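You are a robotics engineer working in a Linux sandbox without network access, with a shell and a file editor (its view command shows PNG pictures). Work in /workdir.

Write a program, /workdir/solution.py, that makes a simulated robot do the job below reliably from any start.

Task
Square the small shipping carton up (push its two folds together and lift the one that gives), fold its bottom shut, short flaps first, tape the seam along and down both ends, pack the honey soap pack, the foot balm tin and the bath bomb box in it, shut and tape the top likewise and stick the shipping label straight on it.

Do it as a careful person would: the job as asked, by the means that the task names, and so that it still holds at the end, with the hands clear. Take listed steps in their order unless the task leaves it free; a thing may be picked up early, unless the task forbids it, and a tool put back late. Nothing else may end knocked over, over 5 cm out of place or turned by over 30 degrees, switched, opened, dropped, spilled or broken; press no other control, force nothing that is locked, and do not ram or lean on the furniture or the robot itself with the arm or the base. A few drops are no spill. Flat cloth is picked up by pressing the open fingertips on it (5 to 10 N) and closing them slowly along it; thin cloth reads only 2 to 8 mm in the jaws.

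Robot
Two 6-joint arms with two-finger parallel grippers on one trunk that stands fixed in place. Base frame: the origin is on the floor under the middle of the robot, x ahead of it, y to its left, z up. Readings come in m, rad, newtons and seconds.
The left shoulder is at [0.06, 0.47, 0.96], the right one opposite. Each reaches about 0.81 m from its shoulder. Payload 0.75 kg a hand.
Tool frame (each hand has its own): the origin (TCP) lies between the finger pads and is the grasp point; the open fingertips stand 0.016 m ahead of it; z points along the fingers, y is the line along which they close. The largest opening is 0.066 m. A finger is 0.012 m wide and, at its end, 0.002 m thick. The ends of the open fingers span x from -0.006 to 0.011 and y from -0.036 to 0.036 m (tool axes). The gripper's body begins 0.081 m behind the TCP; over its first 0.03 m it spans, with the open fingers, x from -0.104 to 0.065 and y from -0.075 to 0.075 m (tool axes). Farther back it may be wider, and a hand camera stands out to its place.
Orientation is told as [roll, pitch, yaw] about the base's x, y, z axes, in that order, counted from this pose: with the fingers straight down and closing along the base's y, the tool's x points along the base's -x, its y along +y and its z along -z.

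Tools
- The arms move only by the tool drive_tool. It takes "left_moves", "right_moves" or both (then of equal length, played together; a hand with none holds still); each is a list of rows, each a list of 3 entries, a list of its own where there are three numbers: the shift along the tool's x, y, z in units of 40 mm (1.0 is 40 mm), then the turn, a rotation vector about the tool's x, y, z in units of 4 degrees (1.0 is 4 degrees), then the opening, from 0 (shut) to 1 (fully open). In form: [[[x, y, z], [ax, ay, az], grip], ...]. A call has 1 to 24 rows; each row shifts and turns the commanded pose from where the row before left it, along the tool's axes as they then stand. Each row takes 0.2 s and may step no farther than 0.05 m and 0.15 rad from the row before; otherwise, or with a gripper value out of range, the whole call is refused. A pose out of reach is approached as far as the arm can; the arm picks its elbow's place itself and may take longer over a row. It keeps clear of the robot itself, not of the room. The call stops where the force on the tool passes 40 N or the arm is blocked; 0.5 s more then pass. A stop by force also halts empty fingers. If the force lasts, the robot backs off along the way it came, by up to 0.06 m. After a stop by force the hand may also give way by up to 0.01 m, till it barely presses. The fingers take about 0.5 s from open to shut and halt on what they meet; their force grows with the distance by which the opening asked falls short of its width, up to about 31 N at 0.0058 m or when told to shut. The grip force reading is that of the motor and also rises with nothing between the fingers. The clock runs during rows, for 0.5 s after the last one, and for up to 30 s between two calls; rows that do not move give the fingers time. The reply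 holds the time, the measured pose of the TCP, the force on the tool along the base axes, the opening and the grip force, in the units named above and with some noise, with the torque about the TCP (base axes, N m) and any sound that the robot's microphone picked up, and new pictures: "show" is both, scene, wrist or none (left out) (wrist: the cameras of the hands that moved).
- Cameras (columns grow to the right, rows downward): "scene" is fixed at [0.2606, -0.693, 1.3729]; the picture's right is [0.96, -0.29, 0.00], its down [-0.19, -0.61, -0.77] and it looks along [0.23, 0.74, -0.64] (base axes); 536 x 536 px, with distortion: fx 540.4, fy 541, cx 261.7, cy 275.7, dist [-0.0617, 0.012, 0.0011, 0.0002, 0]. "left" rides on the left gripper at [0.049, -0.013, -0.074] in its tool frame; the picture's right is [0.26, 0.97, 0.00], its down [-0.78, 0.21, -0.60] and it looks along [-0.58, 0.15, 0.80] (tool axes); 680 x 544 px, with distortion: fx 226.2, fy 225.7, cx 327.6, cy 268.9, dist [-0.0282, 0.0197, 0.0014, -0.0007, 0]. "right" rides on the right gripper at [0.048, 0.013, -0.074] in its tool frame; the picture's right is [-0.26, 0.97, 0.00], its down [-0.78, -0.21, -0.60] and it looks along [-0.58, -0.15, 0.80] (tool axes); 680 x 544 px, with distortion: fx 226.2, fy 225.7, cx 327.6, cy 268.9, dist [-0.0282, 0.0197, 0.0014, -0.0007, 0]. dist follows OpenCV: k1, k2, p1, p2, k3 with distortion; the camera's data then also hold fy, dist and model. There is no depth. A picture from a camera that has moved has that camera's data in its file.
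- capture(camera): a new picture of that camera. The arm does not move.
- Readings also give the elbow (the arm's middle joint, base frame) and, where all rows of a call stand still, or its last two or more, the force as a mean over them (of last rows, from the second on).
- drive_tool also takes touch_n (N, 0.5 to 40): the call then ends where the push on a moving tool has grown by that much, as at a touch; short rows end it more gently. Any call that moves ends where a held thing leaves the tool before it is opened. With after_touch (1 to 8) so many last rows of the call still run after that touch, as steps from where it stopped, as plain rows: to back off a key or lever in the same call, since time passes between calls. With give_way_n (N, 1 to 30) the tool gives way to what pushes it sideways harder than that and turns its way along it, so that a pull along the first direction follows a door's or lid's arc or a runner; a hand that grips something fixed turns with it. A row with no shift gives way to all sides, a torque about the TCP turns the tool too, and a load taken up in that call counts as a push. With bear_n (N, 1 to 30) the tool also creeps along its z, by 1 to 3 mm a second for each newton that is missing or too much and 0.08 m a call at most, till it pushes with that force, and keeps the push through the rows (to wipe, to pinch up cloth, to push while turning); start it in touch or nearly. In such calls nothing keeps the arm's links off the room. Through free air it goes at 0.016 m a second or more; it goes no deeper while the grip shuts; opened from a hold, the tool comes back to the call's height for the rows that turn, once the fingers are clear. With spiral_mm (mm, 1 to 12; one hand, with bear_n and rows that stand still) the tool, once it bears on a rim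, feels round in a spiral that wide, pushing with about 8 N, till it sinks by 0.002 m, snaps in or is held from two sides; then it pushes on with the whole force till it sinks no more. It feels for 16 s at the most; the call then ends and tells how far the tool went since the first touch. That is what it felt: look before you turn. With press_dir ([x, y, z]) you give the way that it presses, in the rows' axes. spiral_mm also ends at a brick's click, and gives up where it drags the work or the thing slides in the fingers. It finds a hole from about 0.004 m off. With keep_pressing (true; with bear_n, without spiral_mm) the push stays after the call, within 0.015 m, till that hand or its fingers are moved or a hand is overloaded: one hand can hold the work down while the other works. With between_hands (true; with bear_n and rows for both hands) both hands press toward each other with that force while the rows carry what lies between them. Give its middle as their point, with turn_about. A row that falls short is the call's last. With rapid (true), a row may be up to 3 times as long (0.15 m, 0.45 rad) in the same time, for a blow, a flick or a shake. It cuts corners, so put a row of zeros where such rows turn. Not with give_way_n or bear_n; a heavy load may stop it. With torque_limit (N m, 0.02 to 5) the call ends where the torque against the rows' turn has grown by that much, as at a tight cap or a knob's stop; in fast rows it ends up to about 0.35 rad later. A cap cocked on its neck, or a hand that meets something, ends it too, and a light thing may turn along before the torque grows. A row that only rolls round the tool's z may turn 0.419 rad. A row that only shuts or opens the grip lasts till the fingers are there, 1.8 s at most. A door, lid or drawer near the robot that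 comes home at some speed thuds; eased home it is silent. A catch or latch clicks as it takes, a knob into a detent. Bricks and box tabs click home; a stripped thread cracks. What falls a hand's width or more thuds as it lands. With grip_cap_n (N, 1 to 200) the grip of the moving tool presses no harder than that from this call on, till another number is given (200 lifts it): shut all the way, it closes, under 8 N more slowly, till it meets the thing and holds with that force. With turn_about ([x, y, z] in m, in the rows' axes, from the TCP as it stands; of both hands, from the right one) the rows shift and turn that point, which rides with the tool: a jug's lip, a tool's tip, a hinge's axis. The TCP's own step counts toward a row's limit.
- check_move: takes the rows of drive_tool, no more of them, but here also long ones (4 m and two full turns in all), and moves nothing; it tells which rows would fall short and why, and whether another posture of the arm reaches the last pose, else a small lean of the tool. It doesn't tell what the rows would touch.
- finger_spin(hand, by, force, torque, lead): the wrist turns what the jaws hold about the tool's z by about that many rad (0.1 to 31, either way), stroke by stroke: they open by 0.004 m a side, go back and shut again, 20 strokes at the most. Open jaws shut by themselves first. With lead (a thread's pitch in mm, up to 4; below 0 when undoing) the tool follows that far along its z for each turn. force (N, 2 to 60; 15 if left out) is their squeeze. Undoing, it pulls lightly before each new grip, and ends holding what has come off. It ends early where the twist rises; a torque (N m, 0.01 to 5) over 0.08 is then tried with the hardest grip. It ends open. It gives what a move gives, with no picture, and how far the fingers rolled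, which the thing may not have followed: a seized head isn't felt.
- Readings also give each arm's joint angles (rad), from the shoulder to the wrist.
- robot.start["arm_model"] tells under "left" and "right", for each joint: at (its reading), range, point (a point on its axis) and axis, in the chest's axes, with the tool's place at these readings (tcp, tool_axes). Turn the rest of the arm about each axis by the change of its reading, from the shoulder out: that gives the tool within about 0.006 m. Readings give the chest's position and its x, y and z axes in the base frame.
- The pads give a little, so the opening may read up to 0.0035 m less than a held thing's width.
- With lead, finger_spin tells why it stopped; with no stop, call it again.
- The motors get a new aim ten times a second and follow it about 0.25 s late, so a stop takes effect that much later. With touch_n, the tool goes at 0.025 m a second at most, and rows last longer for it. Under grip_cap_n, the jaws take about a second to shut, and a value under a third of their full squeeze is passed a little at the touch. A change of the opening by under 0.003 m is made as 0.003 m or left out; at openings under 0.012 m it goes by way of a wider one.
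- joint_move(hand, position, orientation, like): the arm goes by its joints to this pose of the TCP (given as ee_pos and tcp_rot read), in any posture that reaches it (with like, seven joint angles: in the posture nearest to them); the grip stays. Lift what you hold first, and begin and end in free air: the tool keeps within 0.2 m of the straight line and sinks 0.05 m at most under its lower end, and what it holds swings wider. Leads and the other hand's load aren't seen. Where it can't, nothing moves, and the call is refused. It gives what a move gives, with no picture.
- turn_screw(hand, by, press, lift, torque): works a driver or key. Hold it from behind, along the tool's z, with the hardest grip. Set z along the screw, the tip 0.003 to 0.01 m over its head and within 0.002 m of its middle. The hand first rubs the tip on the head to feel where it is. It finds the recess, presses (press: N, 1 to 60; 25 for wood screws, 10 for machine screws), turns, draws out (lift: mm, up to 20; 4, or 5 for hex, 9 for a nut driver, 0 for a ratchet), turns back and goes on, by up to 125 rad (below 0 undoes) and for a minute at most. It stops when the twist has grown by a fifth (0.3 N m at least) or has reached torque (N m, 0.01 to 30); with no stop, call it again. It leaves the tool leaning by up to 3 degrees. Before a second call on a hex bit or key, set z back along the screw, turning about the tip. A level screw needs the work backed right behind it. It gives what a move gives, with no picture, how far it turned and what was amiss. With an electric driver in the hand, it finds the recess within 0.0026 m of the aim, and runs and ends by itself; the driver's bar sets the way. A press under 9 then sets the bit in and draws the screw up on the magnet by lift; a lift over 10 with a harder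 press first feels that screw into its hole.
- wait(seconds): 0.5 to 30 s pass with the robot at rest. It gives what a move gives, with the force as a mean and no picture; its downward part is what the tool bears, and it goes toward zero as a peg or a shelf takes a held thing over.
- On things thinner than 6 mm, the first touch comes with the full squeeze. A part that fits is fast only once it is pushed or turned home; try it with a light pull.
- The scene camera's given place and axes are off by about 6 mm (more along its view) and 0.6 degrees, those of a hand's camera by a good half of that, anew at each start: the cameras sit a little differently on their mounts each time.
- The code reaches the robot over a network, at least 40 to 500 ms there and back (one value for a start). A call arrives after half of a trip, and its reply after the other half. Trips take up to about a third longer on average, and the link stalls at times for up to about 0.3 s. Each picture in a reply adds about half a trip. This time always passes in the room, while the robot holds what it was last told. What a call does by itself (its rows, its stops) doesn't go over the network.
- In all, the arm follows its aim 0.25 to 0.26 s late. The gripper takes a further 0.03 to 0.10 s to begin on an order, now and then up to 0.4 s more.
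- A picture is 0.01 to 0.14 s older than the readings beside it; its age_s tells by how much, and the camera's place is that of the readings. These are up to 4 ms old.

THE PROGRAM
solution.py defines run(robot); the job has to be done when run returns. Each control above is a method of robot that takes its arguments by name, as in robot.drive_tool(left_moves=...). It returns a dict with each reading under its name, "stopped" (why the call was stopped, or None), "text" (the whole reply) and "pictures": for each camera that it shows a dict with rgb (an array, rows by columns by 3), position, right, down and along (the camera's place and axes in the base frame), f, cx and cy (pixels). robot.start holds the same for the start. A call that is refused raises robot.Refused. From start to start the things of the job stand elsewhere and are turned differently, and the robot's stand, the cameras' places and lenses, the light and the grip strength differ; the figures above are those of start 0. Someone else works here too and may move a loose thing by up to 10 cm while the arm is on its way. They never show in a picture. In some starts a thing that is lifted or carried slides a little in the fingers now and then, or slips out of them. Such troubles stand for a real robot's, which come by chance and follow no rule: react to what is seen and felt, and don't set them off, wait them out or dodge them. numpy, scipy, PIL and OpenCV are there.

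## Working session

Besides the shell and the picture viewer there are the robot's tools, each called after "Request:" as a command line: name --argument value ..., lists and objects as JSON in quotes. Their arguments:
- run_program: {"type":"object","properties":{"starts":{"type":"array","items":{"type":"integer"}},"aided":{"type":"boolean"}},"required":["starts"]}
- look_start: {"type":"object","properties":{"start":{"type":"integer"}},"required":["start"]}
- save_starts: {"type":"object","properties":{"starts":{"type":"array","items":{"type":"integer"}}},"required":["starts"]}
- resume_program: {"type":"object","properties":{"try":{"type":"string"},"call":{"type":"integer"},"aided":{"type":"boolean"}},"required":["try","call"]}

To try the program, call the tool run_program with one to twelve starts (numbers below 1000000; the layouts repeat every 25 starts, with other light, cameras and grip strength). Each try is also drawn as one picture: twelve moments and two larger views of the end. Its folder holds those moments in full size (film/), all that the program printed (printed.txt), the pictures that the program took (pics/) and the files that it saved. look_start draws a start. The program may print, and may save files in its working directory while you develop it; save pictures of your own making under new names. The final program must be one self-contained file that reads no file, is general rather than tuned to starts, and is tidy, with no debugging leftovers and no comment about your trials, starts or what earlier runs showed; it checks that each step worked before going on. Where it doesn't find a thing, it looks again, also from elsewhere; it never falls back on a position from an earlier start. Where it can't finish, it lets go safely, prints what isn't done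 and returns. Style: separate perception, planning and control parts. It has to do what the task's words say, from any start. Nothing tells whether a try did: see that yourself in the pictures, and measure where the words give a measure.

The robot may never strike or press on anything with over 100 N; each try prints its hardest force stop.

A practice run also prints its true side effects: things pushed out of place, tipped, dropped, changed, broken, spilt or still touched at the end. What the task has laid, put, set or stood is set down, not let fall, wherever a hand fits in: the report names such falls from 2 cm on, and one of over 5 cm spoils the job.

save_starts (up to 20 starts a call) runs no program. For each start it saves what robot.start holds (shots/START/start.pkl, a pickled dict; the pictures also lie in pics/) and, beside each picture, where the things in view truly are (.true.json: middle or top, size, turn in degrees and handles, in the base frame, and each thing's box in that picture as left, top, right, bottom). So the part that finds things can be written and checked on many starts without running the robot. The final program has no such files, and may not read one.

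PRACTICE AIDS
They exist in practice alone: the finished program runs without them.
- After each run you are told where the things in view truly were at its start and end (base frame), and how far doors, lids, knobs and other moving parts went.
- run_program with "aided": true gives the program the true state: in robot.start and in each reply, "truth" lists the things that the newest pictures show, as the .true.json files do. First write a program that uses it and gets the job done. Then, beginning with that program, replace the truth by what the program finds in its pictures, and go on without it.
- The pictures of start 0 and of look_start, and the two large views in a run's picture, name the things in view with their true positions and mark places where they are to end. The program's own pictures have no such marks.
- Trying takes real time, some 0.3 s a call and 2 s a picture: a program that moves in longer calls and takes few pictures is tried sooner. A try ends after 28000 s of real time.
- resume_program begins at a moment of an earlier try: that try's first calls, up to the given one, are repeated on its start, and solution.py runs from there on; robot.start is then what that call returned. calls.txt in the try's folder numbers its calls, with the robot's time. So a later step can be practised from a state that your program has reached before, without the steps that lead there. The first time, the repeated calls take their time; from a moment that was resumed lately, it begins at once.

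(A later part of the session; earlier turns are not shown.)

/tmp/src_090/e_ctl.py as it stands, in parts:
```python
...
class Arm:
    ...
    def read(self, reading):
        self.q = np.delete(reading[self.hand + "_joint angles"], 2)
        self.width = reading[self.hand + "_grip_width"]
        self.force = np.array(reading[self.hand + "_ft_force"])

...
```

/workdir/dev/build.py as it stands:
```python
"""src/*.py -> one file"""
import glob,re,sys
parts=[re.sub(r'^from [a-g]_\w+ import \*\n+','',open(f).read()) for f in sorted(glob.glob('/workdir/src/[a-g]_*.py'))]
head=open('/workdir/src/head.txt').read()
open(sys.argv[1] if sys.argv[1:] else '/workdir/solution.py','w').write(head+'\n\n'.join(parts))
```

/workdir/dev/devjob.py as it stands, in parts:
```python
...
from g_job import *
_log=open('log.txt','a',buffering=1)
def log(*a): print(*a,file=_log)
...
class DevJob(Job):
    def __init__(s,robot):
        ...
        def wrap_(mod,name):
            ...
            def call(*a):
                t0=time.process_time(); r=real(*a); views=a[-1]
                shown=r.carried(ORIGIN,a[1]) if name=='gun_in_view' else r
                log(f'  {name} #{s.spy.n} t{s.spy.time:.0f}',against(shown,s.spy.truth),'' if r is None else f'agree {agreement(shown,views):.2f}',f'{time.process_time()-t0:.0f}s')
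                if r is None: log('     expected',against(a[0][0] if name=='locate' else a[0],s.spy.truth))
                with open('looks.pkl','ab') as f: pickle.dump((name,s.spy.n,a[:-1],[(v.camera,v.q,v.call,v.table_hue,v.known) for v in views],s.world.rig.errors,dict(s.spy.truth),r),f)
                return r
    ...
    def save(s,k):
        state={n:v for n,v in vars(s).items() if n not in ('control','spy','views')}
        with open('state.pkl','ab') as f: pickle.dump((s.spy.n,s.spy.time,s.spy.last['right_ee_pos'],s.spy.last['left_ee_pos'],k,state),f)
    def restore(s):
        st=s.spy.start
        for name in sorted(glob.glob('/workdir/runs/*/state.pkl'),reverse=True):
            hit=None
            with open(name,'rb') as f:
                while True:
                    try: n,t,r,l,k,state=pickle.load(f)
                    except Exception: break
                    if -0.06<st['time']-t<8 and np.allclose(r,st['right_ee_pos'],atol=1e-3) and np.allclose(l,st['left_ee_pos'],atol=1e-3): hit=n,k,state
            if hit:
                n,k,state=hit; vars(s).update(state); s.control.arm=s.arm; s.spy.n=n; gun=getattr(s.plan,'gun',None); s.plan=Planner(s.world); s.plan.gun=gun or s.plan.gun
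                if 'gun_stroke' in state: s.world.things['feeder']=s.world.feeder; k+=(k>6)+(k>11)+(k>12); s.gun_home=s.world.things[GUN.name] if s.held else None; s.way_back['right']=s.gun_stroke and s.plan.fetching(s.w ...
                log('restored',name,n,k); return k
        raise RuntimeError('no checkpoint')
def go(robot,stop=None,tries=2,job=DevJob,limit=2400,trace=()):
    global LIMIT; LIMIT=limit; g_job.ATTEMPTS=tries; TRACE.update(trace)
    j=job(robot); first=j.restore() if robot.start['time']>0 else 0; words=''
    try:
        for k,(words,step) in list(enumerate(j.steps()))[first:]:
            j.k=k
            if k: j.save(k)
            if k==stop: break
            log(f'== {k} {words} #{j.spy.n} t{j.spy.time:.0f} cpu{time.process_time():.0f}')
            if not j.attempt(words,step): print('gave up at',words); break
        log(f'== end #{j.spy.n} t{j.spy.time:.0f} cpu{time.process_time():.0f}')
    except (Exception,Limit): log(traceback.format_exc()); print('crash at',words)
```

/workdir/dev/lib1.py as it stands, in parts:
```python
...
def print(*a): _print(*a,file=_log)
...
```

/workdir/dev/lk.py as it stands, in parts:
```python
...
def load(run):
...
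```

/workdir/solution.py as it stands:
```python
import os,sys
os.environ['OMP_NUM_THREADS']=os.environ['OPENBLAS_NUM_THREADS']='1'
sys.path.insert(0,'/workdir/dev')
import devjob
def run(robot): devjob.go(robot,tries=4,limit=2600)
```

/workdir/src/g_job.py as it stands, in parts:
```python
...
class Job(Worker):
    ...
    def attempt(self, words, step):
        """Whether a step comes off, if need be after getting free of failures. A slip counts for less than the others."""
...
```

```bash
cd /workdir; head -30 src/a_geo.py; grep -n "^import\|^from" src/*.py; cat src/g_job.py
```

```text
import contextlib
import copy
import itertools
import re

import cv2
import numpy as np
from scipy.spatial import ConvexHull
from scipy.spatial.transform import Rotation

# ======================================================================
# Geometry and arm kinematics
# ======================================================================

X, Y, Z = np.eye(3)
DEG = np.pi / 180
HANDS = ("left", "right")
OTHER = {"left": "right", "right": "left"}
SIDE = {"left": -1, "right": 1}
SHOULDER = {"left": np.array([0.06, 0.47, 0.96]), "right": np.array([0.06, -0.47, 0.96])}
JOINT_MIN = np.array([-3.054, -1.815, 0.035, -3.054, -1.832, -3.054])
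JOINT_MAX = np.array([3.054, 1.221, 3.106, 3.054, 2.199, 3.054])
UPPER_ARM = np.array([0.0596, 0.0, 0.3])
FOREARM = 0.3
REACH = np.linalg.norm(UPPER_ARM) + FOREARM
HAND_LENGTH = 0.2
FINGERS_DOWN = np.diag([-1.0, 1.0, -1.0])
TIP = 0.016
OPEN = 0.066

src/a_geo.py:1:import contextlib
src/a_geo.py:2:import copy
src/a_geo.py:3:import itertools
src/a_geo.py:4:import re
src/a_geo.py:6:import cv2
src/a_geo.py:7:import numpy as np
src/a_geo.py:8:from scipy.spatial import ConvexHull
src/a_geo.py:9:from scipy.spatial.transform import Rotation
src/b_things.py:1:from a_geo import *
src/c_see.py:1:from b_things import *
src/d_plan.py:1:from d_ways import *
src/d_ways.py:1:from c_see import *
src/e_ctl.py:1:from d_plan import *
src/f_work.py:1:from e_ctl import *
src/g_job.py:1:from f_work import *
from f_work import *

# ======================================================================
# The job, step by step
# ======================================================================

SQUARE = 68
ATTEMPTS = 4
OPENING_FORCES = (19, 22, 25, 16, 25)
RIPS_ON_AN_END = 2
CAUGHT = 0.022
EMPTY = 0.012
LYING_AZIMUTHS = (-110, -100, -90, -80, -70, -60)
SEALING_AZIMUTHS = (-20, -28, -36, -44, -52)


class Job(Worker):
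    """Each step starts from what is known of the things, so that it can be taken up again after a failure."""

    def __init__(self, robot):
        super().__init__(robot)
        self.gun_home = self.arrangement = None

    def square_up(self):
        for force in OPENING_FORCES:
            if self.carton.flat:
                self.bring(lambda carton: self.plan.squaring(carton, self.folding_station), LYING_AZIMUTHS)
                stroke = self.ready("carton", self.plan.opening)
                with self.changing(self.carton.bent(0, 20), self.carton.bent(0, 40)):
                    self.open_out(stroke, force)
            elif self.carton.fold < SQUARE:
                stroke = self.ready("carton", self.plan.bending)
                slid = self.carton.at(self.carton.p - 0.025 * self.carton.R[:, 0])
                with self.changing(slid.bent(0, 90), self.carton.bent(0, 65), self.carton.bent(0, 40)):
                    self.bend(stroke)
            else:
                return
        raise Failed("the carton does not stay open")

    def open_out(self, stroke, force):
        """Push the two folds together, and lift the far one."""
        self.follow(stroke, 1, step=0.006)
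        found = self.control.press(left=-10 * Z, right=-13 * Z)
        _, _, outside, *way = (pose.but(found["right"]) for pose in opening_way(self.carton, force))
        self.control.follow(step=0.008, hold=1, right=outside)
        self.control.follow(step=0.008, right=way, left=bracing(stop_pose(self.carton, 70).but(found["left"]), way))
        self.control.follow(left=stroke.partner.way[0], right=way[-1].but(0.04 * Z))

    def bend(self, stroke):
        """Open the carton far beyond square, so that it springs back to square."""
        carton = self.carton
        half, square, beyond = bending_ways(carton)
        self.follow(stroke, 1, step=0.006)
        found = self.control.press(left=-8 * Z)["left"]
        stop, *leaving = (pose.but(found) for pose in stop_leaving_way(carton))
        first = stop_pose(carton, 70).but(found) if carton.fold < 45 else stop
        self.control.follow(step=0.01, right=half[2:], left=bracing(first, half[2:]))
        self.control.follow(step=0.01, angle=0.15, right=square, left=bracing(stop, square))
        found = self.control.press(0.008, right=beyond[0].push - square[-1].push)["right"]
        self.control.follow(left=leaving)
        self.control.follow(step=0.008, right=[pose.but(found) for pose in beyond])

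    def stand_up(self):
        """Stand the squared carton on its top flaps."""
        def standing_up(carton):
            return self.plan.standing_up(carton, self.folding_station)

        for _ in range(3):
            if self.carton.R[2, 2] > 0.9:
                return
            if standing_up(self.carton).room <= 2 * LAST_RESORT:
                self.bring(lambda carton: iter([standing_up(carton)]), LYING_AZIMUTHS)
            stroke = self.ready("carton", standing_up)
            with self.changing(stroke.places[-1]):
                self.lug(stroke)
        raise Failed("the carton does not stand")

    def fold_short_flaps(self):
        for _ in range(6):
            sides = [side for side in (NEAR, FAR) if self.carton.flap(side) < LEVEL]
            if not sides:
                return
            self.bring(self.plan.short_flaps, FOLDING_AZIMUTHS)
            if len(sides) == 2 and abs(self.carton.fold - 90) > 3:
                stroke = self.ready("carton", self.plan.truing)
                with self.changing(stroke.places[-1].bent(0, 90)):
                    self.lug(stroke)
            else:
                stroke = self.ready("carton", lambda carton: self.plan.short_flap(carton, sides[0]))
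                with self.changing(self.carton.folded(sides[0], 90)):
                    self.hook(stroke, sides[0])
                self.note(self.carton.folded(sides[0], short_flap_angle(self.carton, sides[0], self.views)))
        raise Failed("the short flaps do not stay down")

    def crease(self, hand, way, braced=True):
        """Push a flap over; the other hand holds against it."""
        brace = {OTHER[hand]: bracing(self.arm[OTHER[hand]].pose, way)} if braced else {}
        self.control.steer(unit((way[3].tip - way[0].tip) * (1, 1, 0)), **{hand: way}, **brace)
        self.control.follow(step=0.008, **{one: poses[-1] for one, poses in {hand: way, **brace}.items()})

    def hook(self, stroke, side):
        """Pinch one flap, see how that has shifted the carton, and bend a short flap far in."""
        hand, brace = stroke.hand, stroke.partner
        self.pinch(brace)
        grip = self.arm[brace.hand].pose
        afresh = self.plan.hooking(confirm(self.carton, self.look(*CAMERAS)) or self.carton, side)
        way = afresh.way if afresh.room > 0 else stroke.way
        self.crease(hand, way[1:])
        self.control.wait(4)
        back = [pose.but(push=(0, 0, 0)) for pose in way[-2::-1]]
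        self.control.follow(**{hand: back, brace.hand: bracing(grip, back)})
        self.control.grip(**{brace.hand: PINCH_OPENING})
        self.control.follow(**{brace.hand: brace.way[0]})

    def fold_long_flaps(self):
        for _ in range(3):
            if self.carton.shut:
                return
            self.bring(self.plan.sealing, SEALING_AZIMUTHS)
            stroke = self.ready("carton", self.plan.long_flaps)
            with self.changing(*(self.carton.folded(sides, AJAR) for sides in ([RIGHT, LEFT], RIGHT, LEFT))):
                self.fork(stroke.partner.partner, stroke.partner, stroke)
        raise Failed("the long flaps do not stay down")

    def fork(self, pinch, first, second):
        """Fold one long flap and then the other, and keep both down for a while."""
        if pinch:
            self.pinch(pinch)
        self.crease(first.hand, first.way[1:], braced=pinch is not None)
        self.control.press(0.006, **{first.hand: -8 * Z})
        if pinch:
            self.control.grip(left=PINCH_OPENING)
            self.control.follow(left=pinch.way[0])
        self.busy.add(first.hand)
        self.begin(second)
        self.crease(second.hand, second.way[1:])
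        self.control.press(0.006, **{second.hand: -6 * Z})
        self.control.wait(4)
        self.busy.clear()
        self.control.follow(step=0.01, **{one.hand: one.way[-1].back(0.08).but(push=(0, 0, 0)) for one in (first, second)})

    def lift_gun(self, stroke, in_hand, load):
        arm, (_, grip, high) = self.arm["right"], stroke.way
        self.grasp(stroke, GUN_HANDLE)
        home = self.plan.fetching(self.gun_home)
        self.held["right"], self.way_back["right"] = in_hand, home if home.room > 0 else stroke
        arm.load = GUN_HALF_LIFTED
        self.control.follow(step=0.01, right=grip.but(0.08 * Z, 0.0))
        arm.load = load
        self.control.follow(step=0.012, right=high.but(width=0.0))
        self.check_grip("right", GUN_HANDLE)

    def tug_gun(self):
        stroke = self.ready(GUN.name, lambda gun: self.plan.tugging(gun, self.gun_home))
        gun, (_, grip, pulled, _) = self.world.things[GUN.name], stroke.way
        self.follow(stroke, 1, step=0.01)
        self.control.grip(**{stroke.hand: 0.0})
        self.control.follow(step=0.008, **{stroke.hand: pulled.but(width=0.0)})
        self.follow(stroke, 2, hold=4)
        self.follow(stroke, 3)
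        self.find(*gun.carried(grip, pulled).lies())

    def salvage_gun(self):
        """Take the fallen gun up by the end of its handle, and lay it in its place with the right side up."""
        gun = self.world.things[GUN.name]
        downs = {facing: self.plan.laying_down(self.gun_home, facing) for facing in (1, -1)}
        facing, down = max(downs.items(), key=lambda one: min(one[1].room, self.plan.salvaging(gun, one[0]).room))
        if gun.leaning or self.plan.salvaging(gun, facing).room <= LAST_RESORT:
            return self.tug_gun()
        self.make_way(down)
        self.lift_gun(self.ready(GUN.name, lambda gun: self.plan.salvaging(gun, facing)), dangling_gun(facing), GUN_DANGLING)
        self.begin(down)
        self.control.follow(step=0.012, right=down.way[1].but(width=0.0))
        self.arm["right"].load = GUN_HALF_LIFTED
        self.control.follow(step=0.008, right=[pose.but(width=0.0) for pose in down.way[2:-1]])
        self.let_go("right", down.way[-1].width)
        self.control.follow(right=down.way[-1])
        self.find(*self.gun_home.lies())

    def fetch_gun(self):
        for _ in range(6):
            gun = self.world.things[GUN.name]
            if gun.upright and self.plan.fetching(gun).room > LAST_RESORT:
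                stroke = self.ready(GUN.name, self.plan.fetching)
                if self.gun_home is None or self.plan.fetching(self.gun_home).room <= 0:
                    self.gun_home = self.world.things[GUN.name]
                return self.lift_gun(stroke, self.plan.gun, GUN_LIFTED)
            self.gun_home = self.gun_home or gun
            self.salvage_gun()
        raise Failed("the tape gun cannot be taken up")

    def stow_gun(self):
        """See to it that the gun lies where it was first taken from, also if it has slipped out of the hand."""
        for _ in range(6):
            if "right" in self.held:
                self.put_back("right")
                self.note(confirm(self.gun_home, self.look(*CAMERAS)) or self.find(*self.gun_home.lies()))
            gun = self.world.things[GUN.name]
            if gun.upright and np.linalg.norm(gun.blocks() - self.gun_home.blocks(), axis=-1).max() < 0.04:
                return
            self.fetch_gun() if gun.upright else self.salvage_gun()
        raise Failed("the tape gun is not in its place")

    def sight_gun(self):
        """Bring the gun upright to the carton's far end, and see how it hangs in the hand."""
        for _ in range(3):
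            gun, stroke = self.plan.gun, self.plan.taping(self.carton.folded(range(4), 90))
            self.make_way(stroke)
            self.begin(stroke)
            self.busy, hand = {"right"}, self.arm["right"].now
            seen = gun_in_view(gun_in_hand(), hand, self.watch(gun.carried(ORIGIN, hand).p + 0.04 * Z))
            slid = max(0.0, -(seen.p + seen.R @ GUN_GRIP) @ seen.R[:, 2] - 0.005)
            self.held["right"] = self.plan.gun = seen
            self.way_back["right"] = best([self.plan.fetching(self.gun_home.at(self.gun_home.p + slid * Z)), self.way_back["right"]], 1e-4)
            if self.plan.room_for(self.carton, self.plan.sealing) <= 0:
                raise Failed("the seam is out of reach as the tape gun hangs")
            if np.linalg.norm(seen.p - gun.p) < 0.02:
                return
        raise Failed("the tape gun does not stay put in the hand")

    def set_roller(self, leg):
        """Bring the roller onto the card for a leg of the taping stroke; the way over which it is to roll."""
        coming, rolling = tape_ways(self.carton, self.held["right"])[leg]
        self.control.follow(step=0.012, right=coming)
        self.control.press(0.04, right=rolling[0].push)
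        way = unit(rolling[0].push)
        found = way * ((self.arm["right"].pose.p - rolling[0].p) @ way)
        return [pose.but(found) for pose in rolling]

    def roll(self, way, step):
        """Roll along a way; if the roller has caught on the carton's edge, set it on again a little farther along."""
        self.control.follow(step=step, right=way)
        if np.linalg.norm(self.arm["right"].lag) > CAUGHT:
            off, on = (0.018 * unit(one) for one in (-way[0].push, way[-1].p - way[0].p))
            free = way[0].but(off, push=(0, 0, 0))
            self.control.follow(step=step, right=[free, free.but(on), way[0].but(on), way[-1]])

    def roll_end(self, leg):
        """Roll the tape onto an end wall; unless it is heard to unwind far enough, go over it again and harder."""
        before = self.control.rips
        way = self.set_roller(leg)
        self.roll(way, 0.005)
        if self.control.rips - before < RIPS_ON_AN_END:
            ahead = unit(way[0].push)
            way = [pose.but(max(0.0, -self.arm["right"].lag @ ahead) * ahead, push=1.3 * pose.push) for pose in way]
            self.control.follow(step=0.005, right=way[::-1])
            self.roll(way, 0.005)

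    def tape(self):
        """Hold the long flaps shut, and roll the tape up the far end, along the seam and down the near end."""
        self.bring(self.plan.sealing, SEALING_AZIMUTHS)
        self.fetch_gun()
        self.sight_gun()
        hold = self.ready("carton", self.plan.hold)
        self.follow(hold, slice(1, None), step=0.006)
        self.control.press(0.008, left=-16 * Z)
        self.busy = set(HANDS)
        self.outcomes = (self.carton.folded([RIGHT, LEFT], AJAR),)
        carton = self.find(self.carton.folded(range(4), 90))
        steady = self.plan.steady(carton, self.plan.taping(carton))
        self.roll_end(0)
        top = self.set_roller(1)
        self.roll(top[:2], 0.007)
        self.busy = {"right"}
        self.control.follow(left=hold.way[0])
        self.begin(steady)
        self.follow(steady, slice(1, None), step=0.01)
        self.control.press(0.008, left=-12 * Z)
        for pose in top[2:]:
            self.control.follow(step=0.007, right=pose)
        self.roll_end(2)
        self.control.follow(step=0.012, right=tape_ways(carton, self.held["right"])[3][0])
        self.control.follow(left=steady.way[1::-1])
        self.busy.clear()

    def finish_seam(self):
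        """Put the gun away and look at the seam; where it is bare, tape it again."""
        for attempt in range(3):
            if attempt:
                self.tape()
            self.stow_gun()
            shut = self.find(*(self.carton.folded([RIGHT, LEFT], angle) for angle in (90, AJAR))).folded([RIGHT, LEFT], 90)
            if untaped(shut, self.views) < 0.35:
                self.note(shut)
                self.gun_home, self.outcomes = None, ()
                return
        raise Failed("the tape does not lie on the seam")

    def turn_over(self):
        for _ in range(3):
            if not self.carton.shut:
                return
            self.bring(lambda carton: iter([self.plan.turning(carton)]), (-65, -50, -35, -20))
            stroke = self.ready("carton", self.plan.turning)
            with self.changing(stroke.places[-1].upended()):
                self.clamp(stroke)
        raise Failed("the carton does not turn over")

    def splay(self):
        """Bend the long flaps outward, to make room for the hand."""
        for _ in range(3):
            if max(self.carton.flap([RIGHT, LEFT])) < -25:
                return
            self.bring(lambda carton: iter([self.plan.splaying(carton)]), (-60, -45, -30, -15, 0))
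            stroke = self.ready("carton", self.plan.splaying)
            with self.changing(self.carton.folded([RIGHT, LEFT], SPLAYED)):
                self.lug(stroke)
        raise Failed("the long flaps do not stay open")

    def pack_one(self, name):
        def planning(good):
            return self.plan.packing_in(good, self.carton, self.arrangement)

        def packing(carton):
            yield Stroke(self.plan.arranging(carton, self.arrangement))
            yield self.plan.packing_in(self.world.things[name], carton, self.arrangement)

        if planning(self.world.things[name]).room <= 0 and not self.parked(self.world.things[name]):
            self.park(name)
        self.bring(packing, PACKING_AZIMUTHS, self.packing_station)
        good = self.move_good(name, planning)
        from_above = self.look(*HANDS)
        self.find_carton()
        if shows_inside(self.carton, good, from_above + self.views):
            del self.world.things[name]
        else:
            self.find(*good.resting().lies())

    def pack(self):
        self.splay()
        self.arrangement = self.arrangement or self.plan.arrangement(self.packing_station)
        for name in 2 * GOODS_NAMES:
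            if name in self.world.things:
                self.pack_one(name)
        if set(GOODS_NAMES) & set(self.world.things):
            raise Failed("not all goods are in the carton")

    def lay_label(self):
        self.world.take_label(self.find(self.world.things[LABEL.name]))
        self.bring(self.plan.labelling, (-45, -30, -15, 0, -60))
        peel = self.ready(LABEL.name, lambda label: self.plan.peeling(label, self.carton))
        self.control.follow(step=0.008, left=peel.way[1:3])
        self.control.grip(left=0.0)
        self.control.follow(step=0.006, left=[pose.but(width=0.0) for pose in peel.way[3:]])
        self.held["left"] = label_in_hand(self.world.things[LABEL.name], peel.way[2])
        lay = self.plan.laying(self.carton, self.held["left"])
        self.begin(lay)
        self.control.follow(step=0.005, left=lay.way[1:-3])
        self.busy.add("left")
        self.dab(self.plan.dabbing(self.carton, DABS[:1], lay), stay=True)
        self.let_go("left", lay.way[-3].width)
        self.control.follow(step=0.005, left=lay.way[-3:])
        self.busy.clear()
        self.control.follow(right=self.arm["right"].pose.but(0.03 * Z, push=(0, 0, 0)))

    def press_label(self):
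        self.rest("left")
        self.dab(self.plan.dabbing(self.carton, DABS))
        label = self.find(label_place(self.carton)).carried(label_place(self.carton), ORIGIN)
        if abs(wrap(azimuth_of(label.R[:, 0]), 180)) > 8 or np.linalg.norm(label.p) > 0.04:
            raise Failed("the label does not lie straight on the carton")

    def dab(self, stroke, stay=False):
        self.begin(stroke)
        for above, spot in zip(stroke.way[1::3], stroke.way[2::3]):
            self.control.follow(step=0.01, right=[above, spot])
            self.control.press(0.008, right=-8 * Z)
            if not stay:
                self.control.follow(right=above)

    def free_hands(self):
        """Let go of the work, back off from it, and put back what is still held."""
        self.busy.clear()
        for hand, arm in self.arm.items():
            if hand not in self.held or arm.width < EMPTY:
                self.let_go(hand, max(arm.pose.width, min(arm.width + 0.02, OPEN)))
            with contextlib.suppress(Failed):
                self.control.follow(**{hand: arm.now.back(0.03).but(0.03 * Z, arm.pose.width)})
        for hand in list(self.held):
            self.put_back(hand)

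    def recover(self):
        """After a failure, see where the carton and the things that were in the hands have got to."""
        self.control.wait(1)
        handled = [thing.centred(self.arm[hand].now.p) if self.arm[hand].width < EMPTY else thing
                   for hand, held in self.held.items() for thing in [self.world.things[held.name]]]
        self.free_hands()
        if self.plan:
            self.find_carton()
        for thing in handled:
            if thing.name in GOODS_NAMES and self.arrangement and shows_inside(self.carton, thing, self.views):
                del self.world.things[thing.name]
            else:
                self.find(*thing.lies())

    def withdraw(self):
        self.control.wait(1)
        self.free_hands()
        self.rest(*HANDS)

    def steps(self):
        closing = [("fold the short flaps", self.fold_short_flaps), ("fold the long flaps", self.fold_long_flaps),
                   ("tape the seam", self.tape), ("put the gun back and check the seam", self.finish_seam)]
        return ([("find the things", self.survey), ("make room", self.clear_table),
                 ("square the carton up", self.square_up), ("stand it up", self.stand_up)]
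                + [(words + " of the bottom", step) for words, step in closing]
                + [("turn the carton over", self.turn_over), ("pack the goods", self.pack)]
                + [(words + " of the top", step) for words, step in closing]
                + [("lay the label on the carton", self.lay_label), ("press the label on", self.press_label),
                   ("take the hands away", lambda: self.rest(*HANDS))])

    def learn(self, words, failure):
        print(f"Trouble in the step '{words}': {failure}")
        if self.plan and "robot's body" in str(failure):
            self.plan.refused += [(hand, self.arm[hand].q) for hand in HANDS if hand + " hand" in str(failure)]

    def attempt(self, words, step):
        """Whether a step comes off, if need be after getting free of failures. A slip counts for less than the others."""
        troubles = 0.0
        while troubles < ATTEMPTS:
            try:
                if troubles:
                    self.recover()
                step()
                return True
            except Exception as failure:
                self.learn(words, failure)
                troubles += 0.4 if SLIPPED in str(failure) else 1.0
        return False


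def run(robot):
    job = Job(robot)
    steps = job.steps()
    for done, (words, step) in enumerate(steps):
        if not job.attempt(words, step):
            job.attempt("let go", job.withdraw)
            print("Not done: " + "; ".join(words for words, _ in steps[done:]))
            return
    print("The carton is packed, taped and labelled.")
```

```bash
cd /workdir; cat > dev/build_dev.py <<'EOF'
"""the built file with the dev logging inlined: one file"""
import subprocess,sys,re
subprocess.run(['python3','/workdir/dev/build.py','/tmp/clean.py'],check=True)
s=open('/tmp/clean.py').read()
d=open('/workdir/dev/devjob.py').read()
d=d[d.index("_log=open"):]
a=d.index("    def restore(s):"); b=d.index("def go(")
d=d[:a]+d[b:]
d=d.replace("j.restore() if robot.start['time']>0 else 0","0")
d=d.replace("with open('looks.pkl','ab') as f: pickle.dump(","dump('looks.pkl',").replace("dict(s.spy.truth),r),f)","dict(s.spy.truth),r))")
d=d.replace("with open('state.pkl','ab') as f: pickle.dump(","dump('state.pkl',").replace("k,state),f)","k,state))")
d=d.replace("if not j.attempt(words,step): print('gave up at',words); break","if not j.attempt(words,step): j.attempt('let go',j.withdraw); print('gave up at',words); break")
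pre='''

import sys,os,pickle,time,traceback,types
def truth(lst): return {t['name'].replace('small shipping carton','C'):t for t in lst or []}
class _Proxy:
    def __getattr__(s,n):
        try: return globals()[n]
        except KeyError: raise AttributeError(n)
    def __setattr__(s,n,v): globals()[n]=v
f_work=g_job=e_ctl=_Proxy(); c_see=types.SimpleNamespace(**globals())
sys.modules['g_job']=types.ModuleType('g_job')
for _n,_v in list(globals().items()):
    if isinstance(_v,(type,types.FunctionType)) and _v.__module__==__name__:
        _v.__module__='g_job'; setattr(sys.modules['g_job'],_n,_v)
def dump(name,what):
    try:
        data=pickle.dumps(what)
        with open(name,'ab') as f: f.write(data)
    except Exception as e: log('no dump',name,repr(e)[:100])
'''
open(sys.argv[1] if sys.argv[1:] else '/workdir/solution.py','w').write(s+pre+d+"\ndef run(robot): go(robot,tries=4,limit=3200)\n")
EOF
python3 dev/build_dev.py /tmp/sd.py; grep -n "^LIMIT\|^TRACE\|^NAMES\|^def log\|^def mm\|^def ints\|^def against\|^def go\|^def dump\|^def truth\|^class Limit\|^class Spy" /tmp/clean.py; cd /tmp; mkdir -p t1; cd t1; cat > t.py <<'EOF'
import importlib.util,pickle,time,sys,os
spec=importlib.util.spec_from_file_location('solution','/tmp/sd.py'); m=importlib.util.module_from_spec(spec); spec.loader.exec_module(m)
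st=pickle.load(open('/workdir/shots/3/start.pkl','rb'))
class R:
    start=st
    class Refused(Exception): pass
    def capture(s,camera): return st
    def drive_tool(s,**k): raise KeyboardInterrupt
    def joint_move(s,**k): raise KeyboardInterrupt
    def wait(s,**k): return st
t=time.time()
try: m.run(R())
except KeyboardInterrupt: print('first move',time.time()-t,time.process_time())
EOF
env -u OMP_NUM_THREADS python3 t.py; cat log.txt; ls -la; env | grep -i thread
```

```text
first move 0.016140222549438477 0.801280946
== 0 find the things #0 t0 cpu1
total 16
drwxr-xr-x  2 agent agent 4096 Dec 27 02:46 .
drwxrwxrwt 12 root  root  4096 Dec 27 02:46 ..
-rw-r--r--  1 agent agent   32 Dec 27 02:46 log.txt
-rw-r--r--  1 agent agent  572 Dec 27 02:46 t.py
```

```bash
cd /workdir; rm -rf /tmp/src_091; cp -r src /tmp/src_091; python3 - <<'EOF'
s=open('dev/build_dev.py').read()
s=s.replace("write(s+pre+d+","write(top+s+pre+d+").replace("pre='''","top='''import os,sys\n_ENV=('numpy' in sys.modules,'cv2' in sys.modules,{k:v for k,v in os.environ.items() if 'THREAD' in k})\nos.environ['OMP_NUM_THREADS']=os.environ['OPENBLAS_NUM_THREADS']='1'\n'''\npre='''",1)
s=s.replace("def run(robot): go(","def run(robot): log(_ENV); go(")
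open('dev/build_dev.py','w').write(s)
EOF
python3 dev/build_dev.py; head -5 solution.py; tail -22 solution.py; python3 dev/build_dev.py /tmp/sd.py; cd /tmp/t1; python3 t.py; cat log.txt
```

```text
import os,sys
_ENV=('numpy' in sys.modules,'cv2' in sys.modules,{k:v for k,v in os.environ.items() if 'THREAD' in k})
os.environ['OMP_NUM_THREADS']=os.environ['OPENBLAS_NUM_THREADS']='1'
"""Square up a shipping carton, tape its bottom, pack it, tape its top and label it, with two soft arms.

        log('   edge %.2f leaflet'%-s.world.margin(np.array([0.0,-0.1,0])),mm(s.world.leaflet.p),'offsets',(s.world.rig.errors[[*range(6),*range(18,24)]]/DEG).round(1),'seal',mm(s.folding_station.middle[:2]),round(s.folding_station.azimuth),'pack',mm(s.packing_station.middle[:2]),round(s.packing_station.azimuth))
    def ready(s,name,planning):
        k=super().ready(name,planning); log(f'  ready for {sys._getframe(1).f_code.co_name} #{s.spy.n} {k.hand} room {k.room*1e3:.0f}',(f'to {mm(k.places[-1].middle)} {azimuth_of(k.places[-1].R[:,0]):.0f}' if k.places else '')); s.save(s.k); return k
    def find(s,*g):
        r=super().find(*g); s.save(s.k); return r
    def save(s,k):
        state={n:v for n,v in vars(s).items() if n not in ('control','spy','views')}
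        dump('state.pkl',(s.spy.n,s.spy.time,s.spy.last['right_ee_pos'],s.spy.last['left_ee_pos'],k,state))
def go(robot,stop=None,tries=2,job=DevJob,limit=2400,trace=()):
    global LIMIT; LIMIT=limit; g_job.ATTEMPTS=tries; TRACE.update(trace)
    j=job(robot); first=0; words=''
    try:
        for k,(words,step) in list(enumerate(j.steps()))[first:]:
            j.k=k
            if k: j.save(k)
            if k==stop: break
            log(f'== {k} {words} #{j.spy.n} t{j.spy.time:.0f} cpu{time.process_time():.0f}')
            if not j.attempt(words,step): j.attempt('let go',j.withdraw); print('gave up at',words); break
        log(f'== end #{j.spy.n} t{j.spy.time:.0f} cpu{time.process_time():.0f}')
    except (Exception,Limit): log(traceback.format_exc()); print('crash at',words)

def run(robot): log(_ENV); go(robot,tries=4,limit=3200)
first move 0.018497467041015625 0.631020399
== 0 find the things #0 t0 cpu1
(False, False, {})
== 0 find the things #0 t0 cpu1
```

Request:
run_program --starts '[51,58,71,53,55,56,60,61,63,64,66,67]' --aided true

```text
start 51: the program ran to its end; ended at 2038 s after 1248 calls; force stops 0; side effects: none; picture: runs/091_start51/film.png
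truly, at the start (base frame, m): honey soap pack middle [0.479, 0.144, 0.754], turned -164.0 degrees; small shipping carton inside top [0.433, -0.214, 0.818], turned -107.0 degrees; foot balm tin middle [0.449, 0.007, 0.756], turned 46.0 degrees; bath bomb box middle [0.363, 0.075, 0.761], turned 100.0 degrees; shipping label middle [0.585, 0.075, 0.815], turned -90.0 degrees; small shipping carton front bottom flap middle [0.391, -0.202, 0.742], turned to 0.0 degrees (shut 90.0, open 0.0); small shipping carton left bottom flap middle [0.405, -0.169, 0.748], turned to 0.0 degrees (shut 90.0, open 0.0); small shipping carton back bottom flap middle [0.348, -0.345, 0.751], turned to 0.0 degrees (shut 90.0, open 0.0); small shipping carton left wall middle [0.486, -0.194, 0.748], turned to 2.0 degrees (shut 90.0, open 0.0); small shipping carton back wall middle [0.433, -0.371, 0.751], turned to 178.0 degrees (shut 90.0, open 0.0); small shipping carton left top flap middle [0.568, -0.218, 0.748], turned to 0.0 degrees (shut 90.0, open 0.0); small shipping carton front top flap middle [0.561, -0.253, 0.742], turned to 0.0 degrees (shut 90.0, open 0.0); small shipping carton back top flap middle [0.518, -0.397, 0.751], turned to 0.0 degrees (shut 90.0, open 0.0); blue tape gun middle [0.479, -0.603, 0.769], turned 5.0 degrees; label feeder middle [0.611, 0.075, 0.777], turned -90.0 degrees
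truly, at the end (base frame, m): small shipping carton middle [0.434, 0.012, 0.792], turned -29.0 degrees; shipping label middle [0.42, -0.023, 0.845], turned -115.0 degrees; blue tape gun middle [0.487, -0.608, 0.769], turned 5.0 degrees; small shipping carton back top flap middle [0.378, -0.088, 0.843], turned to 90.3 degrees (shut 90.0, open 0.0); small shipping carton back wall middle [0.359, -0.122, 0.792], turned to 89.9 degrees (shut 90.0, open 0.0)
truly, parts that move: small shipping carton front bottom flap turns from 90 (shut) to 0 (open) degrees: 0 at the start, 0 to 90.7 on the way, 90 at the end; small shipping carton left bottom flap turns from 90 (shut) to 0 (open) degrees: 0 at the start, -0.5 to 158.5 on the way, 89.7 at the end; small shipping carton back bottom flap turns from 90 (shut) to 0 (open) degrees: 0 at the start, 0 to 90.7 on the way, 90 at the end; small shipping carton left wall turns from 90 (shut) to 0 (open) degrees: 2 at the start, 2 to 135 on the way, 90.1 at the end; small shipping carton back wall turns from 90 (shut) to 0 (open) degrees: 178 at the start, 45 to 178 on the way, 89.9 at the end; small shipping carton left top flap turns from 90 (shut) to 0 (open) degrees: 0 at the start, -0.1 to 158.4 on the way, 95.6 at the end; small shipping carton front top flap turns from 90 (shut) to 0 (open) degrees: 0 at the start, -72.3 to 90.7 on the way, 90.7 at the end; small shipping carton back top flap turns from 90 (shut) to 0 (open) degrees: 0 at the start, -72.9 to 90.7 on the way, 90.3 at the end

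start 58: the program ran to its end; ended at 2063 s after 1225 calls; force stops 0; side effects: none; picture: runs/091_start58/film.png
truly, at the start (base frame, m): small shipping carton middle [0.437, -0.221, 0.742], turned -99.0 degrees; honey soap pack middle [0.46, 0.146, 0.754], turned 117.0 degrees; small shipping carton inside top [0.393, -0.214, 0.818], turned -99.0 degrees; foot balm tin middle [0.528, -0.024, 0.756], turned -78.0 degrees; bath bomb box middle [0.337, 0.0, 0.761], turned -60.0 degrees; shipping label middle [0.58, 0.115, 0.815], turned -87.0 degrees; small shipping carton back wall middle [0.414, -0.369, 0.751], turned to 178.0 degrees (shut 90.0, open 0.0); small shipping carton back bottom flap middle [0.327, -0.356, 0.751], turned to 0.0 degrees (shut 90.0, open 0.0); small shipping carton back top flap middle [0.502, -0.382, 0.751], turned to 0.0 degrees (shut 90.0, open 0.0); label feeder middle [0.606, 0.116, 0.777], turned -87.0 degrees; small shipping carton left wall middle [0.442, -0.186, 0.748], turned to 2.0 degrees (shut 90.0, open 0.0); small shipping carton front bottom flap middle [0.349, -0.208, 0.742], turned to 0.0 degrees (shut 90.0, open 0.0); small shipping carton front top flap middle [0.525, -0.234, 0.742], turned to 0.0 degrees (shut 90.0, open 0.0); small shipping carton left bottom flap middle [0.358, -0.174, 0.748], turned to 0.0 degrees (shut 90.0, open 0.0); small shipping carton left top flap middle [0.526, -0.199, 0.748], turned to 0.0 degrees (shut 90.0, open 0.0)
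truly, at the end (base frame, m): small shipping carton middle [0.434, 0.065, 0.792], turned -31.0 degrees; shipping label middle [0.418, 0.028, 0.845], turned -117.0 degrees
truly, parts that move: small shipping carton back wall turns from 90 (shut) to 0 (open) degrees: 178 at the start, 45 to 178 on the way, 90.5 at the end; small shipping carton back bottom flap turns from 90 (shut) to 0 (open) degrees: 0 at the start, -0.1 to 90.7 on the way, 90 at the end; small shipping carton back top flap turns from 90 (shut) to 0 (open) degrees: 0 at the start, -73.6 to 90.7 on the way, 90.2 at the end; small shipping carton left wall turns from 90 (shut) to 0 (open) degrees: 2 at the start, 2 to 135 on the way, 89.5 at the end; small shipping carton front bottom flap turns from 90 (shut) to 0 (open) degrees: 0 at the start, 0 to 90.7 on the way, 90 at the end; small shipping carton front top flap turns from 90 (shut) to 0 (open) degrees: 0 at the start, -72.8 to 90.7 on the way, 90.7 at the end; small shipping carton left bottom flap turns from 90 (shut) to 0 (open) degrees: 0 at the start, 0 to 158.1 on the way, 89.7 at the end; small shipping carton left top flap turns from 90 (shut) to 0 (open) degrees: 0 at the start, -0.6 to 158.7 on the way, 95.9 at the end

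start 71: the program ran to its end; ended at 2251 s after 1260 calls; force stops 0; side effects: none; picture: runs/091_start71/film.png
truly, at the start (base frame, m): small shipping carton middle [0.483, -0.086, 0.742], turned -72.0 degrees; honey soap pack middle [0.493, 0.23, 0.754], turned 92.0 degrees; small shipping carton inside top [0.441, -0.1, 0.818], turned -72.0 degrees; foot balm tin middle [0.58, 0.115, 0.756], turned -29.0 degrees; bath bomb box middle [0.45, 0.118, 0.761], turned -85.0 degrees; shipping label middle [0.616, 0.242, 0.815], turned -80.0 degrees; small shipping carton left bottom flap middle [0.392, -0.079, 0.748], turned to 0.0 degrees (shut 90.0, open 0.0); small shipping carton front bottom flap middle [0.399, -0.113, 0.742], turned to 0.0 degrees (shut 90.0, open 0.0); small shipping carton left wall middle [0.473, -0.053, 0.748], turned to 2.0 degrees (shut 90.0, open 0.0); small shipping carton back bottom flap middle [0.445, -0.256, 0.751], turned to 0.0 degrees (shut 90.0, open 0.0); small shipping carton left top flap middle [0.553, -0.027, 0.748], turned to 0.0 degrees (shut 90.0, open 0.0); label feeder middle [0.641, 0.246, 0.777], turned -80.0 degrees; small shipping carton back wall middle [0.529, -0.229, 0.751], turned to 178.0 degrees (shut 90.0, open 0.0); small shipping carton front top flap middle [0.568, -0.059, 0.742], turned to 0.0 degrees (shut 90.0, open 0.0)
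truly, at the end (base frame, m): small shipping carton middle [0.523, -0.041, 0.792], turned -39.0 degrees; shipping label middle [0.5, -0.076, 0.845], turned -128.0 degrees; small shipping carton back top flap middle [0.449, -0.13, 0.843], turned to 90.1 degrees (shut 90.0, open 0.0); small shipping carton back wall middle [0.425, -0.16, 0.792], turned to 89.0 degrees (shut 90.0, open 0.0); small shipping carton right top flap middle [0.532, -0.146, 0.836], turned to 95.4 degrees (shut 90.0, open 0.0)
truly, parts that move: small shipping carton left bottom flap turns from 90 (shut) to 0 (open) degrees: 0 at the start, -0.6 to 157.9 on the way, 89.7 at the end; small shipping carton front bottom flap turns from 90 (shut) to 0 (open) degrees: 0 at the start, 0 to 90.6 on the way, 90 at the end; small shipping carton left wall turns from 90 (shut) to 0 (open) degrees: 2 at the start, 2 to 135 on the way, 91 at the end; small shipping carton back bottom flap turns from 90 (shut) to 0 (open) degrees: 0 at the start, -0.1 to 90.5 on the way, 90 at the end; small shipping carton left top flap turns from 90 (shut) to 0 (open) degrees: 0 at the start, 0 to 157.5 on the way, 95 at the end; small shipping carton back wall turns from 90 (shut) to 0 (open) degrees: 178 at the start, 45 to 178 on the way, 89 at the end; small shipping carton front top flap turns from 90 (shut) to 0 (open) degrees: 0 at the start, -71.9 to 90.6 on the way, 90.6 at the end; small shipping carton back top flap turns from 90 (shut) to 0 (open) degrees: 0 at the start, -72.8 to 90.6 on the way, 90.1 at the end

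start 53: the program ran to its end; ended at 2104 s after 1376 calls; force stops 0; side effects: none; picture: runs/091_start53/film.png
truly, at the start (base frame, m): small shipping carton middle [0.489, -0.165, 0.742], turned -86.0 degrees; honey soap pack middle [0.432, 0.169, 0.754], turned 175.0 degrees; small shipping carton inside top [0.444, -0.168, 0.818], turned -86.0 degrees; foot balm tin middle [0.309, 0.027, 0.756], turned 12.0 degrees; bath bomb box middle [0.416, 0.016, 0.761], turned 128.0 degrees; shipping label middle [0.641, 0.1, 0.815], turned -63.0 degrees; small shipping carton back bottom flap middle [0.41, -0.32, 0.751], turned to 0.0 degrees (shut 90.0, open 0.0); small shipping carton back wall middle [0.499, -0.315, 0.751], turned to 178.0 degrees (shut 90.0, open 0.0); small shipping carton front bottom flap middle [0.4, -0.171, 0.742], turned to 0.0 degrees (shut 90.0, open 0.0); small shipping carton left bottom flap middle [0.402, -0.136, 0.748], turned to 0.0 degrees (shut 90.0, open 0.0); label feeder middle [0.664, 0.112, 0.777], turned -63.0 degrees; small shipping carton left wall middle [0.487, -0.13, 0.748], turned to 2.0 degrees (shut 90.0, open 0.0); small shipping carton back top flap middle [0.587, -0.309, 0.751], turned to 0.0 degrees (shut 90.0, open 0.0); small shipping carton front top flap middle [0.578, -0.159, 0.742], turned to 0.0 degrees (shut 90.0, open 0.0); small shipping carton left top flap middle [0.571, -0.124, 0.748], turned to 0.0 degrees (shut 90.0, open 0.0); blue tape gun middle [0.506, -0.556, 0.769], turned -4.0 degrees
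truly, at the end (base frame, m): small shipping carton middle [0.415, 0.015, 0.792], turned -30.0 degrees; shipping label middle [0.398, -0.025, 0.845], turned -119.0 degrees; blue tape gun middle [0.518, -0.563, 0.769], turned -4.0 degrees; small shipping carton back top flap middle [0.357, -0.085, 0.843], turned to 90.3 degrees (shut 90.0, open 0.0); small shipping carton back wall middle [0.338, -0.118, 0.792], turned to 90.2 degrees (shut 90.0, open 0.0)
truly, parts that move: small shipping carton back bottom flap turns from 90 (shut) to 0 (open) degrees: 0 at the start, -0.3 to 90.8 on the way, 90 at the end; small shipping carton back wall turns from 90 (shut) to 0 (open) degrees: 178 at the start, 45 to 178 on the way, 90.2 at the end; small shipping carton front bottom flap turns from 90 (shut) to 0 (open) degrees: 0 at the start, 0 to 90.8 on the way, 90 at the end; small shipping carton left bottom flap turns from 90 (shut) to 0 (open) degrees: 0 at the start, -0.8 to 159 on the way, 89.7 at the end; small shipping carton left wall turns from 90 (shut) to 0 (open) degrees: 2 at the start, 2 to 135 on the way, 89.8 at the end; small shipping carton back top flap turns from 90 (shut) to 0 (open) degrees: 0 at the start, -73.1 to 90.7 on the way, 90.3 at the end; small shipping carton front top flap turns from 90 (shut) to 0 (open) degrees: 0 at the start, -72.7 to 90.7 on the way, 90.6 at the end; small shipping carton left top flap turns from 90 (shut) to 0 (open) degrees: 0 at the start, -0.7 to 158.2 on the way, 94.8 at the end
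Trouble in the step 'make room': a move was stopped: stopped in row 14 (left hand): the held thing left the tool; the commanded pose is now the measured one
Trouble in the step 'pack the goods': a move was stopped: stopped in row 17 (left hand): the held thing left the tool; the commanded pose is now the measured one

start 55: the program ran to its end; ended at 2295 s after 1308 calls; force stops 0; side effects: none; picture: runs/091_start55/film.png
truly, at the start (base frame, m): small shipping carton middle [0.416, -0.253, 0.742], turned -110.0 degrees; honey soap pack middle [0.484, -0.078, 0.754], turned -1.0 degrees; small shipping carton inside top [0.374, -0.238, 0.818], turned -110.0 degrees; foot balm tin middle [0.418, 0.122, 0.756], turned -98.0 degrees; bath bomb box middle [0.357, -0.032, 0.761], turned 17.0 degrees; shipping label middle [0.572, 0.047, 0.815], turned -107.0 degrees; small shipping carton back wall middle [0.365, -0.394, 0.751], turned to 178.0 degrees (shut 90.0, open 0.0); small shipping carton back bottom flap middle [0.282, -0.364, 0.751], turned to 0.0 degrees (shut 90.0, open 0.0); small shipping carton back top flap middle [0.449, -0.424, 0.751], turned to 0.0 degrees (shut 90.0, open 0.0); small shipping carton front bottom flap middle [0.332, -0.223, 0.742], turned to 0.0 degrees (shut 90.0, open 0.0); small shipping carton left wall middle [0.428, -0.22, 0.748], turned to 2.0 degrees (shut 90.0, open 0.0); small shipping carton left bottom flap middle [0.348, -0.191, 0.748], turned to 0.0 degrees (shut 90.0, open 0.0); small shipping carton front top flap middle [0.5, -0.283, 0.742], turned to 0.0 degrees (shut 90.0, open 0.0); small shipping carton left top flap middle [0.508, -0.249, 0.748], turned to 0.0 degrees (shut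 90.0, open 0.0); blue tape gun middle [0.452, -0.631, 0.769], turned -1.0 degrees; label feeder middle [0.597, 0.04, 0.777], turned -107.0 degrees
truly, at the end (base frame, m): small shipping carton middle [0.428, 0.043, 0.792], turned -36.0 degrees; shipping label middle [0.405, 0.006, 0.845], turned -125.0 degrees; blue tape gun middle [0.457, -0.64, 0.769], turned -2.0 degrees
truly, parts that move: small shipping carton back wall turns from 90 (shut) to 0 (open) degrees: 178 at the start, 45 to 178 on the way, 90.2 at the end; small shipping carton back bottom flap turns from 90 (shut) to 0 (open) degrees: 0 at the start, -0.1 to 90.8 on the way, 90 at the end; small shipping carton back top flap turns from 90 (shut) to 0 (open) degrees: 0 at the start, -73.4 to 90.7 on the way, 90.3 at the end; small shipping carton front bottom flap turns from 90 (shut) to 0 (open) degrees: 0 at the start, 0 to 90.7 on the way, 90 at the end; small shipping carton left wall turns from 90 (shut) to 0 (open) degrees: 2 at the start, 2 to 135 on the way, 89.8 at the end; small shipping carton left bottom flap turns from 90 (shut) to 0 (open) degrees: 0 at the start, 0 to 158.2 on the way, 89.7 at the end; small shipping carton front top flap turns from 90 (shut) to 0 (open) degrees: 0 at the start, -72 to 90.7 on the way, 90.7 at the end; small shipping carton left top flap turns from 90 (shut) to 0 (open) degrees: 0 at the start, 0 to 157.9 on the way, 96.1 at the end
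Trouble in the step 'put the gun back and check the seam of the bottom': a move was stopped: stopped (right hand): the held thing left the tool; the commanded pose is now the measured one

start 56: the program ran to its end; ended at 2793 s after 1676 calls; force stops 0; side effects: none; picture: runs/091_start56/film.png
truly, at the start (base frame, m): honey soap pack middle [0.405, 0.117, 0.754], turned -91.0 degrees; small shipping carton inside top [0.349, -0.267, 0.818], turned -66.0 degrees; foot balm tin middle [0.579, -0.127, 0.756], turned -105.0 degrees; bath bomb box middle [0.397, -0.058, 0.761], turned -100.0 degrees; shipping label middle [0.603, 0.062, 0.815], turned -99.0 degrees; short divider middle [0.475, 0.82, 0.762], turned -90.0 degrees; small shipping carton left bottom flap middle [0.298, -0.252, 0.748], turned to 0.0 degrees (shut 90.0, open 0.0); small shipping carton front bottom flap middle [0.309, -0.286, 0.742], turned to 0.0 degrees (shut 90.0, open 0.0); short divider middle [0.475, 0.86, 0.762], turned -90.0 degrees; small shipping carton left wall middle [0.375, -0.217, 0.748], turned to 2.0 degrees (shut 90.0, open 0.0); green brush cup middle [0.6, 0.795, 0.777], turned -90.0 degrees; small shipping carton back bottom flap middle [0.371, -0.422, 0.751], turned to 0.0 degrees (shut 90.0, open 0.0); small shipping carton back wall middle [0.452, -0.385, 0.751], turned to 178.0 degrees (shut 90.0, open 0.0); bamboo wall panel middle [0.475, 0.9, 0.773], turned -90.0 degrees; small shipping carton left top flap middle [0.453, -0.182, 0.748], turned to 0.0 degrees (shut 90.0, open 0.0); small shipping carton front top flap middle [0.471, -0.212, 0.742], turned to 0.0 degrees (shut 90.0, open 0.0)
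truly, at the end (base frame, m): small shipping carton middle [0.43, 0.071, 0.792], turned -32.0 degrees; shipping label middle [0.417, 0.034, 0.845], turned -119.0 degrees; blue tape gun middle [0.496, -0.595, 0.769], turned -4.0 degrees
truly, parts that move: small shipping carton left bottom flap turns from 90 (shut) to 0 (open) degrees: 0 at the start, -1.2 to 158.9 on the way, 89.7 at the end; small shipping carton front bottom flap turns from 90 (shut) to 0 (open) degrees: 0 at the start, 0 to 90.5 on the way, 90 at the end; small shipping carton left wall turns from 90 (shut) to 0 (open) degrees: 2 at the start, 2 to 135 on the way, 87.4 at the end; small shipping carton back bottom flap turns from 90 (shut) to 0 (open) degrees: 0 at the start, 0 to 90.5 on the way, 90 at the end; small shipping carton back wall turns from 90 (shut) to 0 (open) degrees: 178 at the start, 45 to 178 on the way, 92.6 at the end; small shipping carton left top flap turns from 90 (shut) to 0 (open) degrees: 0 at the start, -0.7 to 158.1 on the way, 95.2 at the end; small shipping carton front top flap turns from 90 (shut) to 0 (open) degrees: 0 at the start, -72.2 to 90.5 on the way, 90.4 at the end; small shipping carton back top flap turns from 90 (shut) to 0 (open) degrees: 0 at the start, -73.1 to 90.5 on the way, 89.9 at the end
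Trouble in the step 'tape the seam of the bottom': a move was stopped: stopped (right hand): the held thing left the tool; the commanded pose is now the measured one
Trouble in the step 'tape the seam of the top': a move was stopped: stopped (right hand): the held thing left the tool; the commanded pose is now the measured one
Trouble in the step 'tape the seam of the top': a move was stopped: stopped in row 10 (right hand): the held thing left the tool; the commanded pose is now the measured one
Trouble in the step 'put the gun back and check the seam of the top': a move was stopped: stopped (right hand): the held thing left the tool; the commanded pose is now the measured one

start 60: the program ran to its end; ended at 619 s after 344 calls; force stops 0; side effects: none; picture: runs/091_start60/film.png
truly, at the start (base frame, m): small shipping carton middle [0.348, -0.21, 0.742], turned -77.0 degrees; honey soap pack middle [0.281, 0.097, 0.754], turned 72.0 degrees; small shipping carton inside top [0.305, -0.22, 0.818], turned -77.0 degrees; foot balm tin middle [0.549, -0.169, 0.756], turned 134.0 degrees; bath bomb box middle [0.386, 0.113, 0.761], turned 51.0 degrees; shipping label middle [0.495, 0.053, 0.815], turned -93.0 degrees; small shipping carton back top flap middle [0.468, -0.336, 0.751], turned to 0.0 degrees (shut 90.0, open 0.0); small shipping carton back wall middle [0.381, -0.356, 0.751], turned to 178.0 degrees (shut 90.0, open 0.0); label feeder middle [0.521, 0.051, 0.777], turned -93.0 degrees; leaflet middle [0.715, -0.287, 0.873], turned -90.0 degrees; small shipping carton back bottom flap middle [0.295, -0.375, 0.751], turned to 0.0 degrees (shut 90.0, open 0.0); small shipping carton front top flap middle [0.435, -0.19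, 0.742], turned to 0.0 degrees (shut 90.0, open 0.0); small shipping carton left top flap middle [0.423, -0.157, 0.748], turned to 0.0 degrees (shut 90.0, open 0.0); small shipping carton left wall middle [0.341, -0.175, 0.748], turned to 2.0 degrees (shut 90.0, open 0.0); blue tape gun middle [0.42, -0.632, 0.769], turned 7.0 degrees; small shipping carton front bottom flap middle [0.262, -0.229, 0.742], turned to 0.0 degrees (shut 90.0, open 0.0)
truly, at the end (base frame, m): small shipping carton middle [0.314, -0.01, 0.742], turned -91.0 degrees; honey soap pack middle [0.596, 0.326, 0.754], turned 74.0 degrees; small shipping carton inside top [0.27, -0.009, 0.818], turned -91.0 degrees; foot balm tin middle [0.397, 0.327, 0.756], turned 132.0 degrees; bath bomb box middle [0.496, 0.328, 0.761], turned 71.0 degrees; shipping label middle [0.495, 0.053, 0.815], turned -93.0 degrees; blue tape gun middle [0.42, -0.632, 0.769], turned 7.0 degrees; small shipping carton right wall middle [0.31, -0.195, 0.744], turned to 2.0 degrees (shut 90.0, open 0.0); small shipping carton right top flap middle [0.395, -0.197, 0.744], turned to 0.0 degrees (shut 90.0, open 0.0); small shipping carton right bottom flap middle [0.225, -0.193, 0.744], turned to 0.0 degrees (shut 90.0, open 0.0); small shipping carton back wall middle [0.311, -0.16, 0.751], turned to 178.0 degrees (shut 90.0, open 0.0); small shipping carton back top flap middle [0.4, -0.162, 0.751], turned to 0.0 degrees (shut 90.0, open 0.0)
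truly, parts that move: small shipping carton back top flap turns from 90 (shut) to 0 (open) degrees: 0 at the start, 0 to 0 on the way, 0 at the end; small shipping carton back wall turns from 90 (shut) to 0 (open) degrees: 178 at the start, 178 to 178 on the way, 178 at the end; small shipping carton back bottom flap turns from 90 (shut) to 0 (open) degrees: 0 at the start, 0 to 0.5 on the way, 0.4 at the end; small shipping carton front top flap turns from 90 (shut) to 0 (open) degrees: 0 at the start, 0 to 0.1 on the way, 0 at the end; small shipping carton left top flap turns from 90 (shut) to 0 (open) degrees: 0 at the start, 0 to 0.1 on the way, 0.1 at the end; small shipping carton left wall turns from 90 (shut) to 0 (open) degrees: 2 at the start, 2 to 2 on the way, 2 at the end; small shipping carton front bottom flap turns from 90 (shut) to 0 (open) degrees: 0 at the start, 0 to 0.1 on the way, 0 at the end; small shipping carton left bottom flap turns from 90 (shut) to 0 (open) degrees: 0 at the start, 0 to 0.4 on the way, 0.2 at the end
Trouble in the step 'square the carton up': the carton cannot be brought into reach
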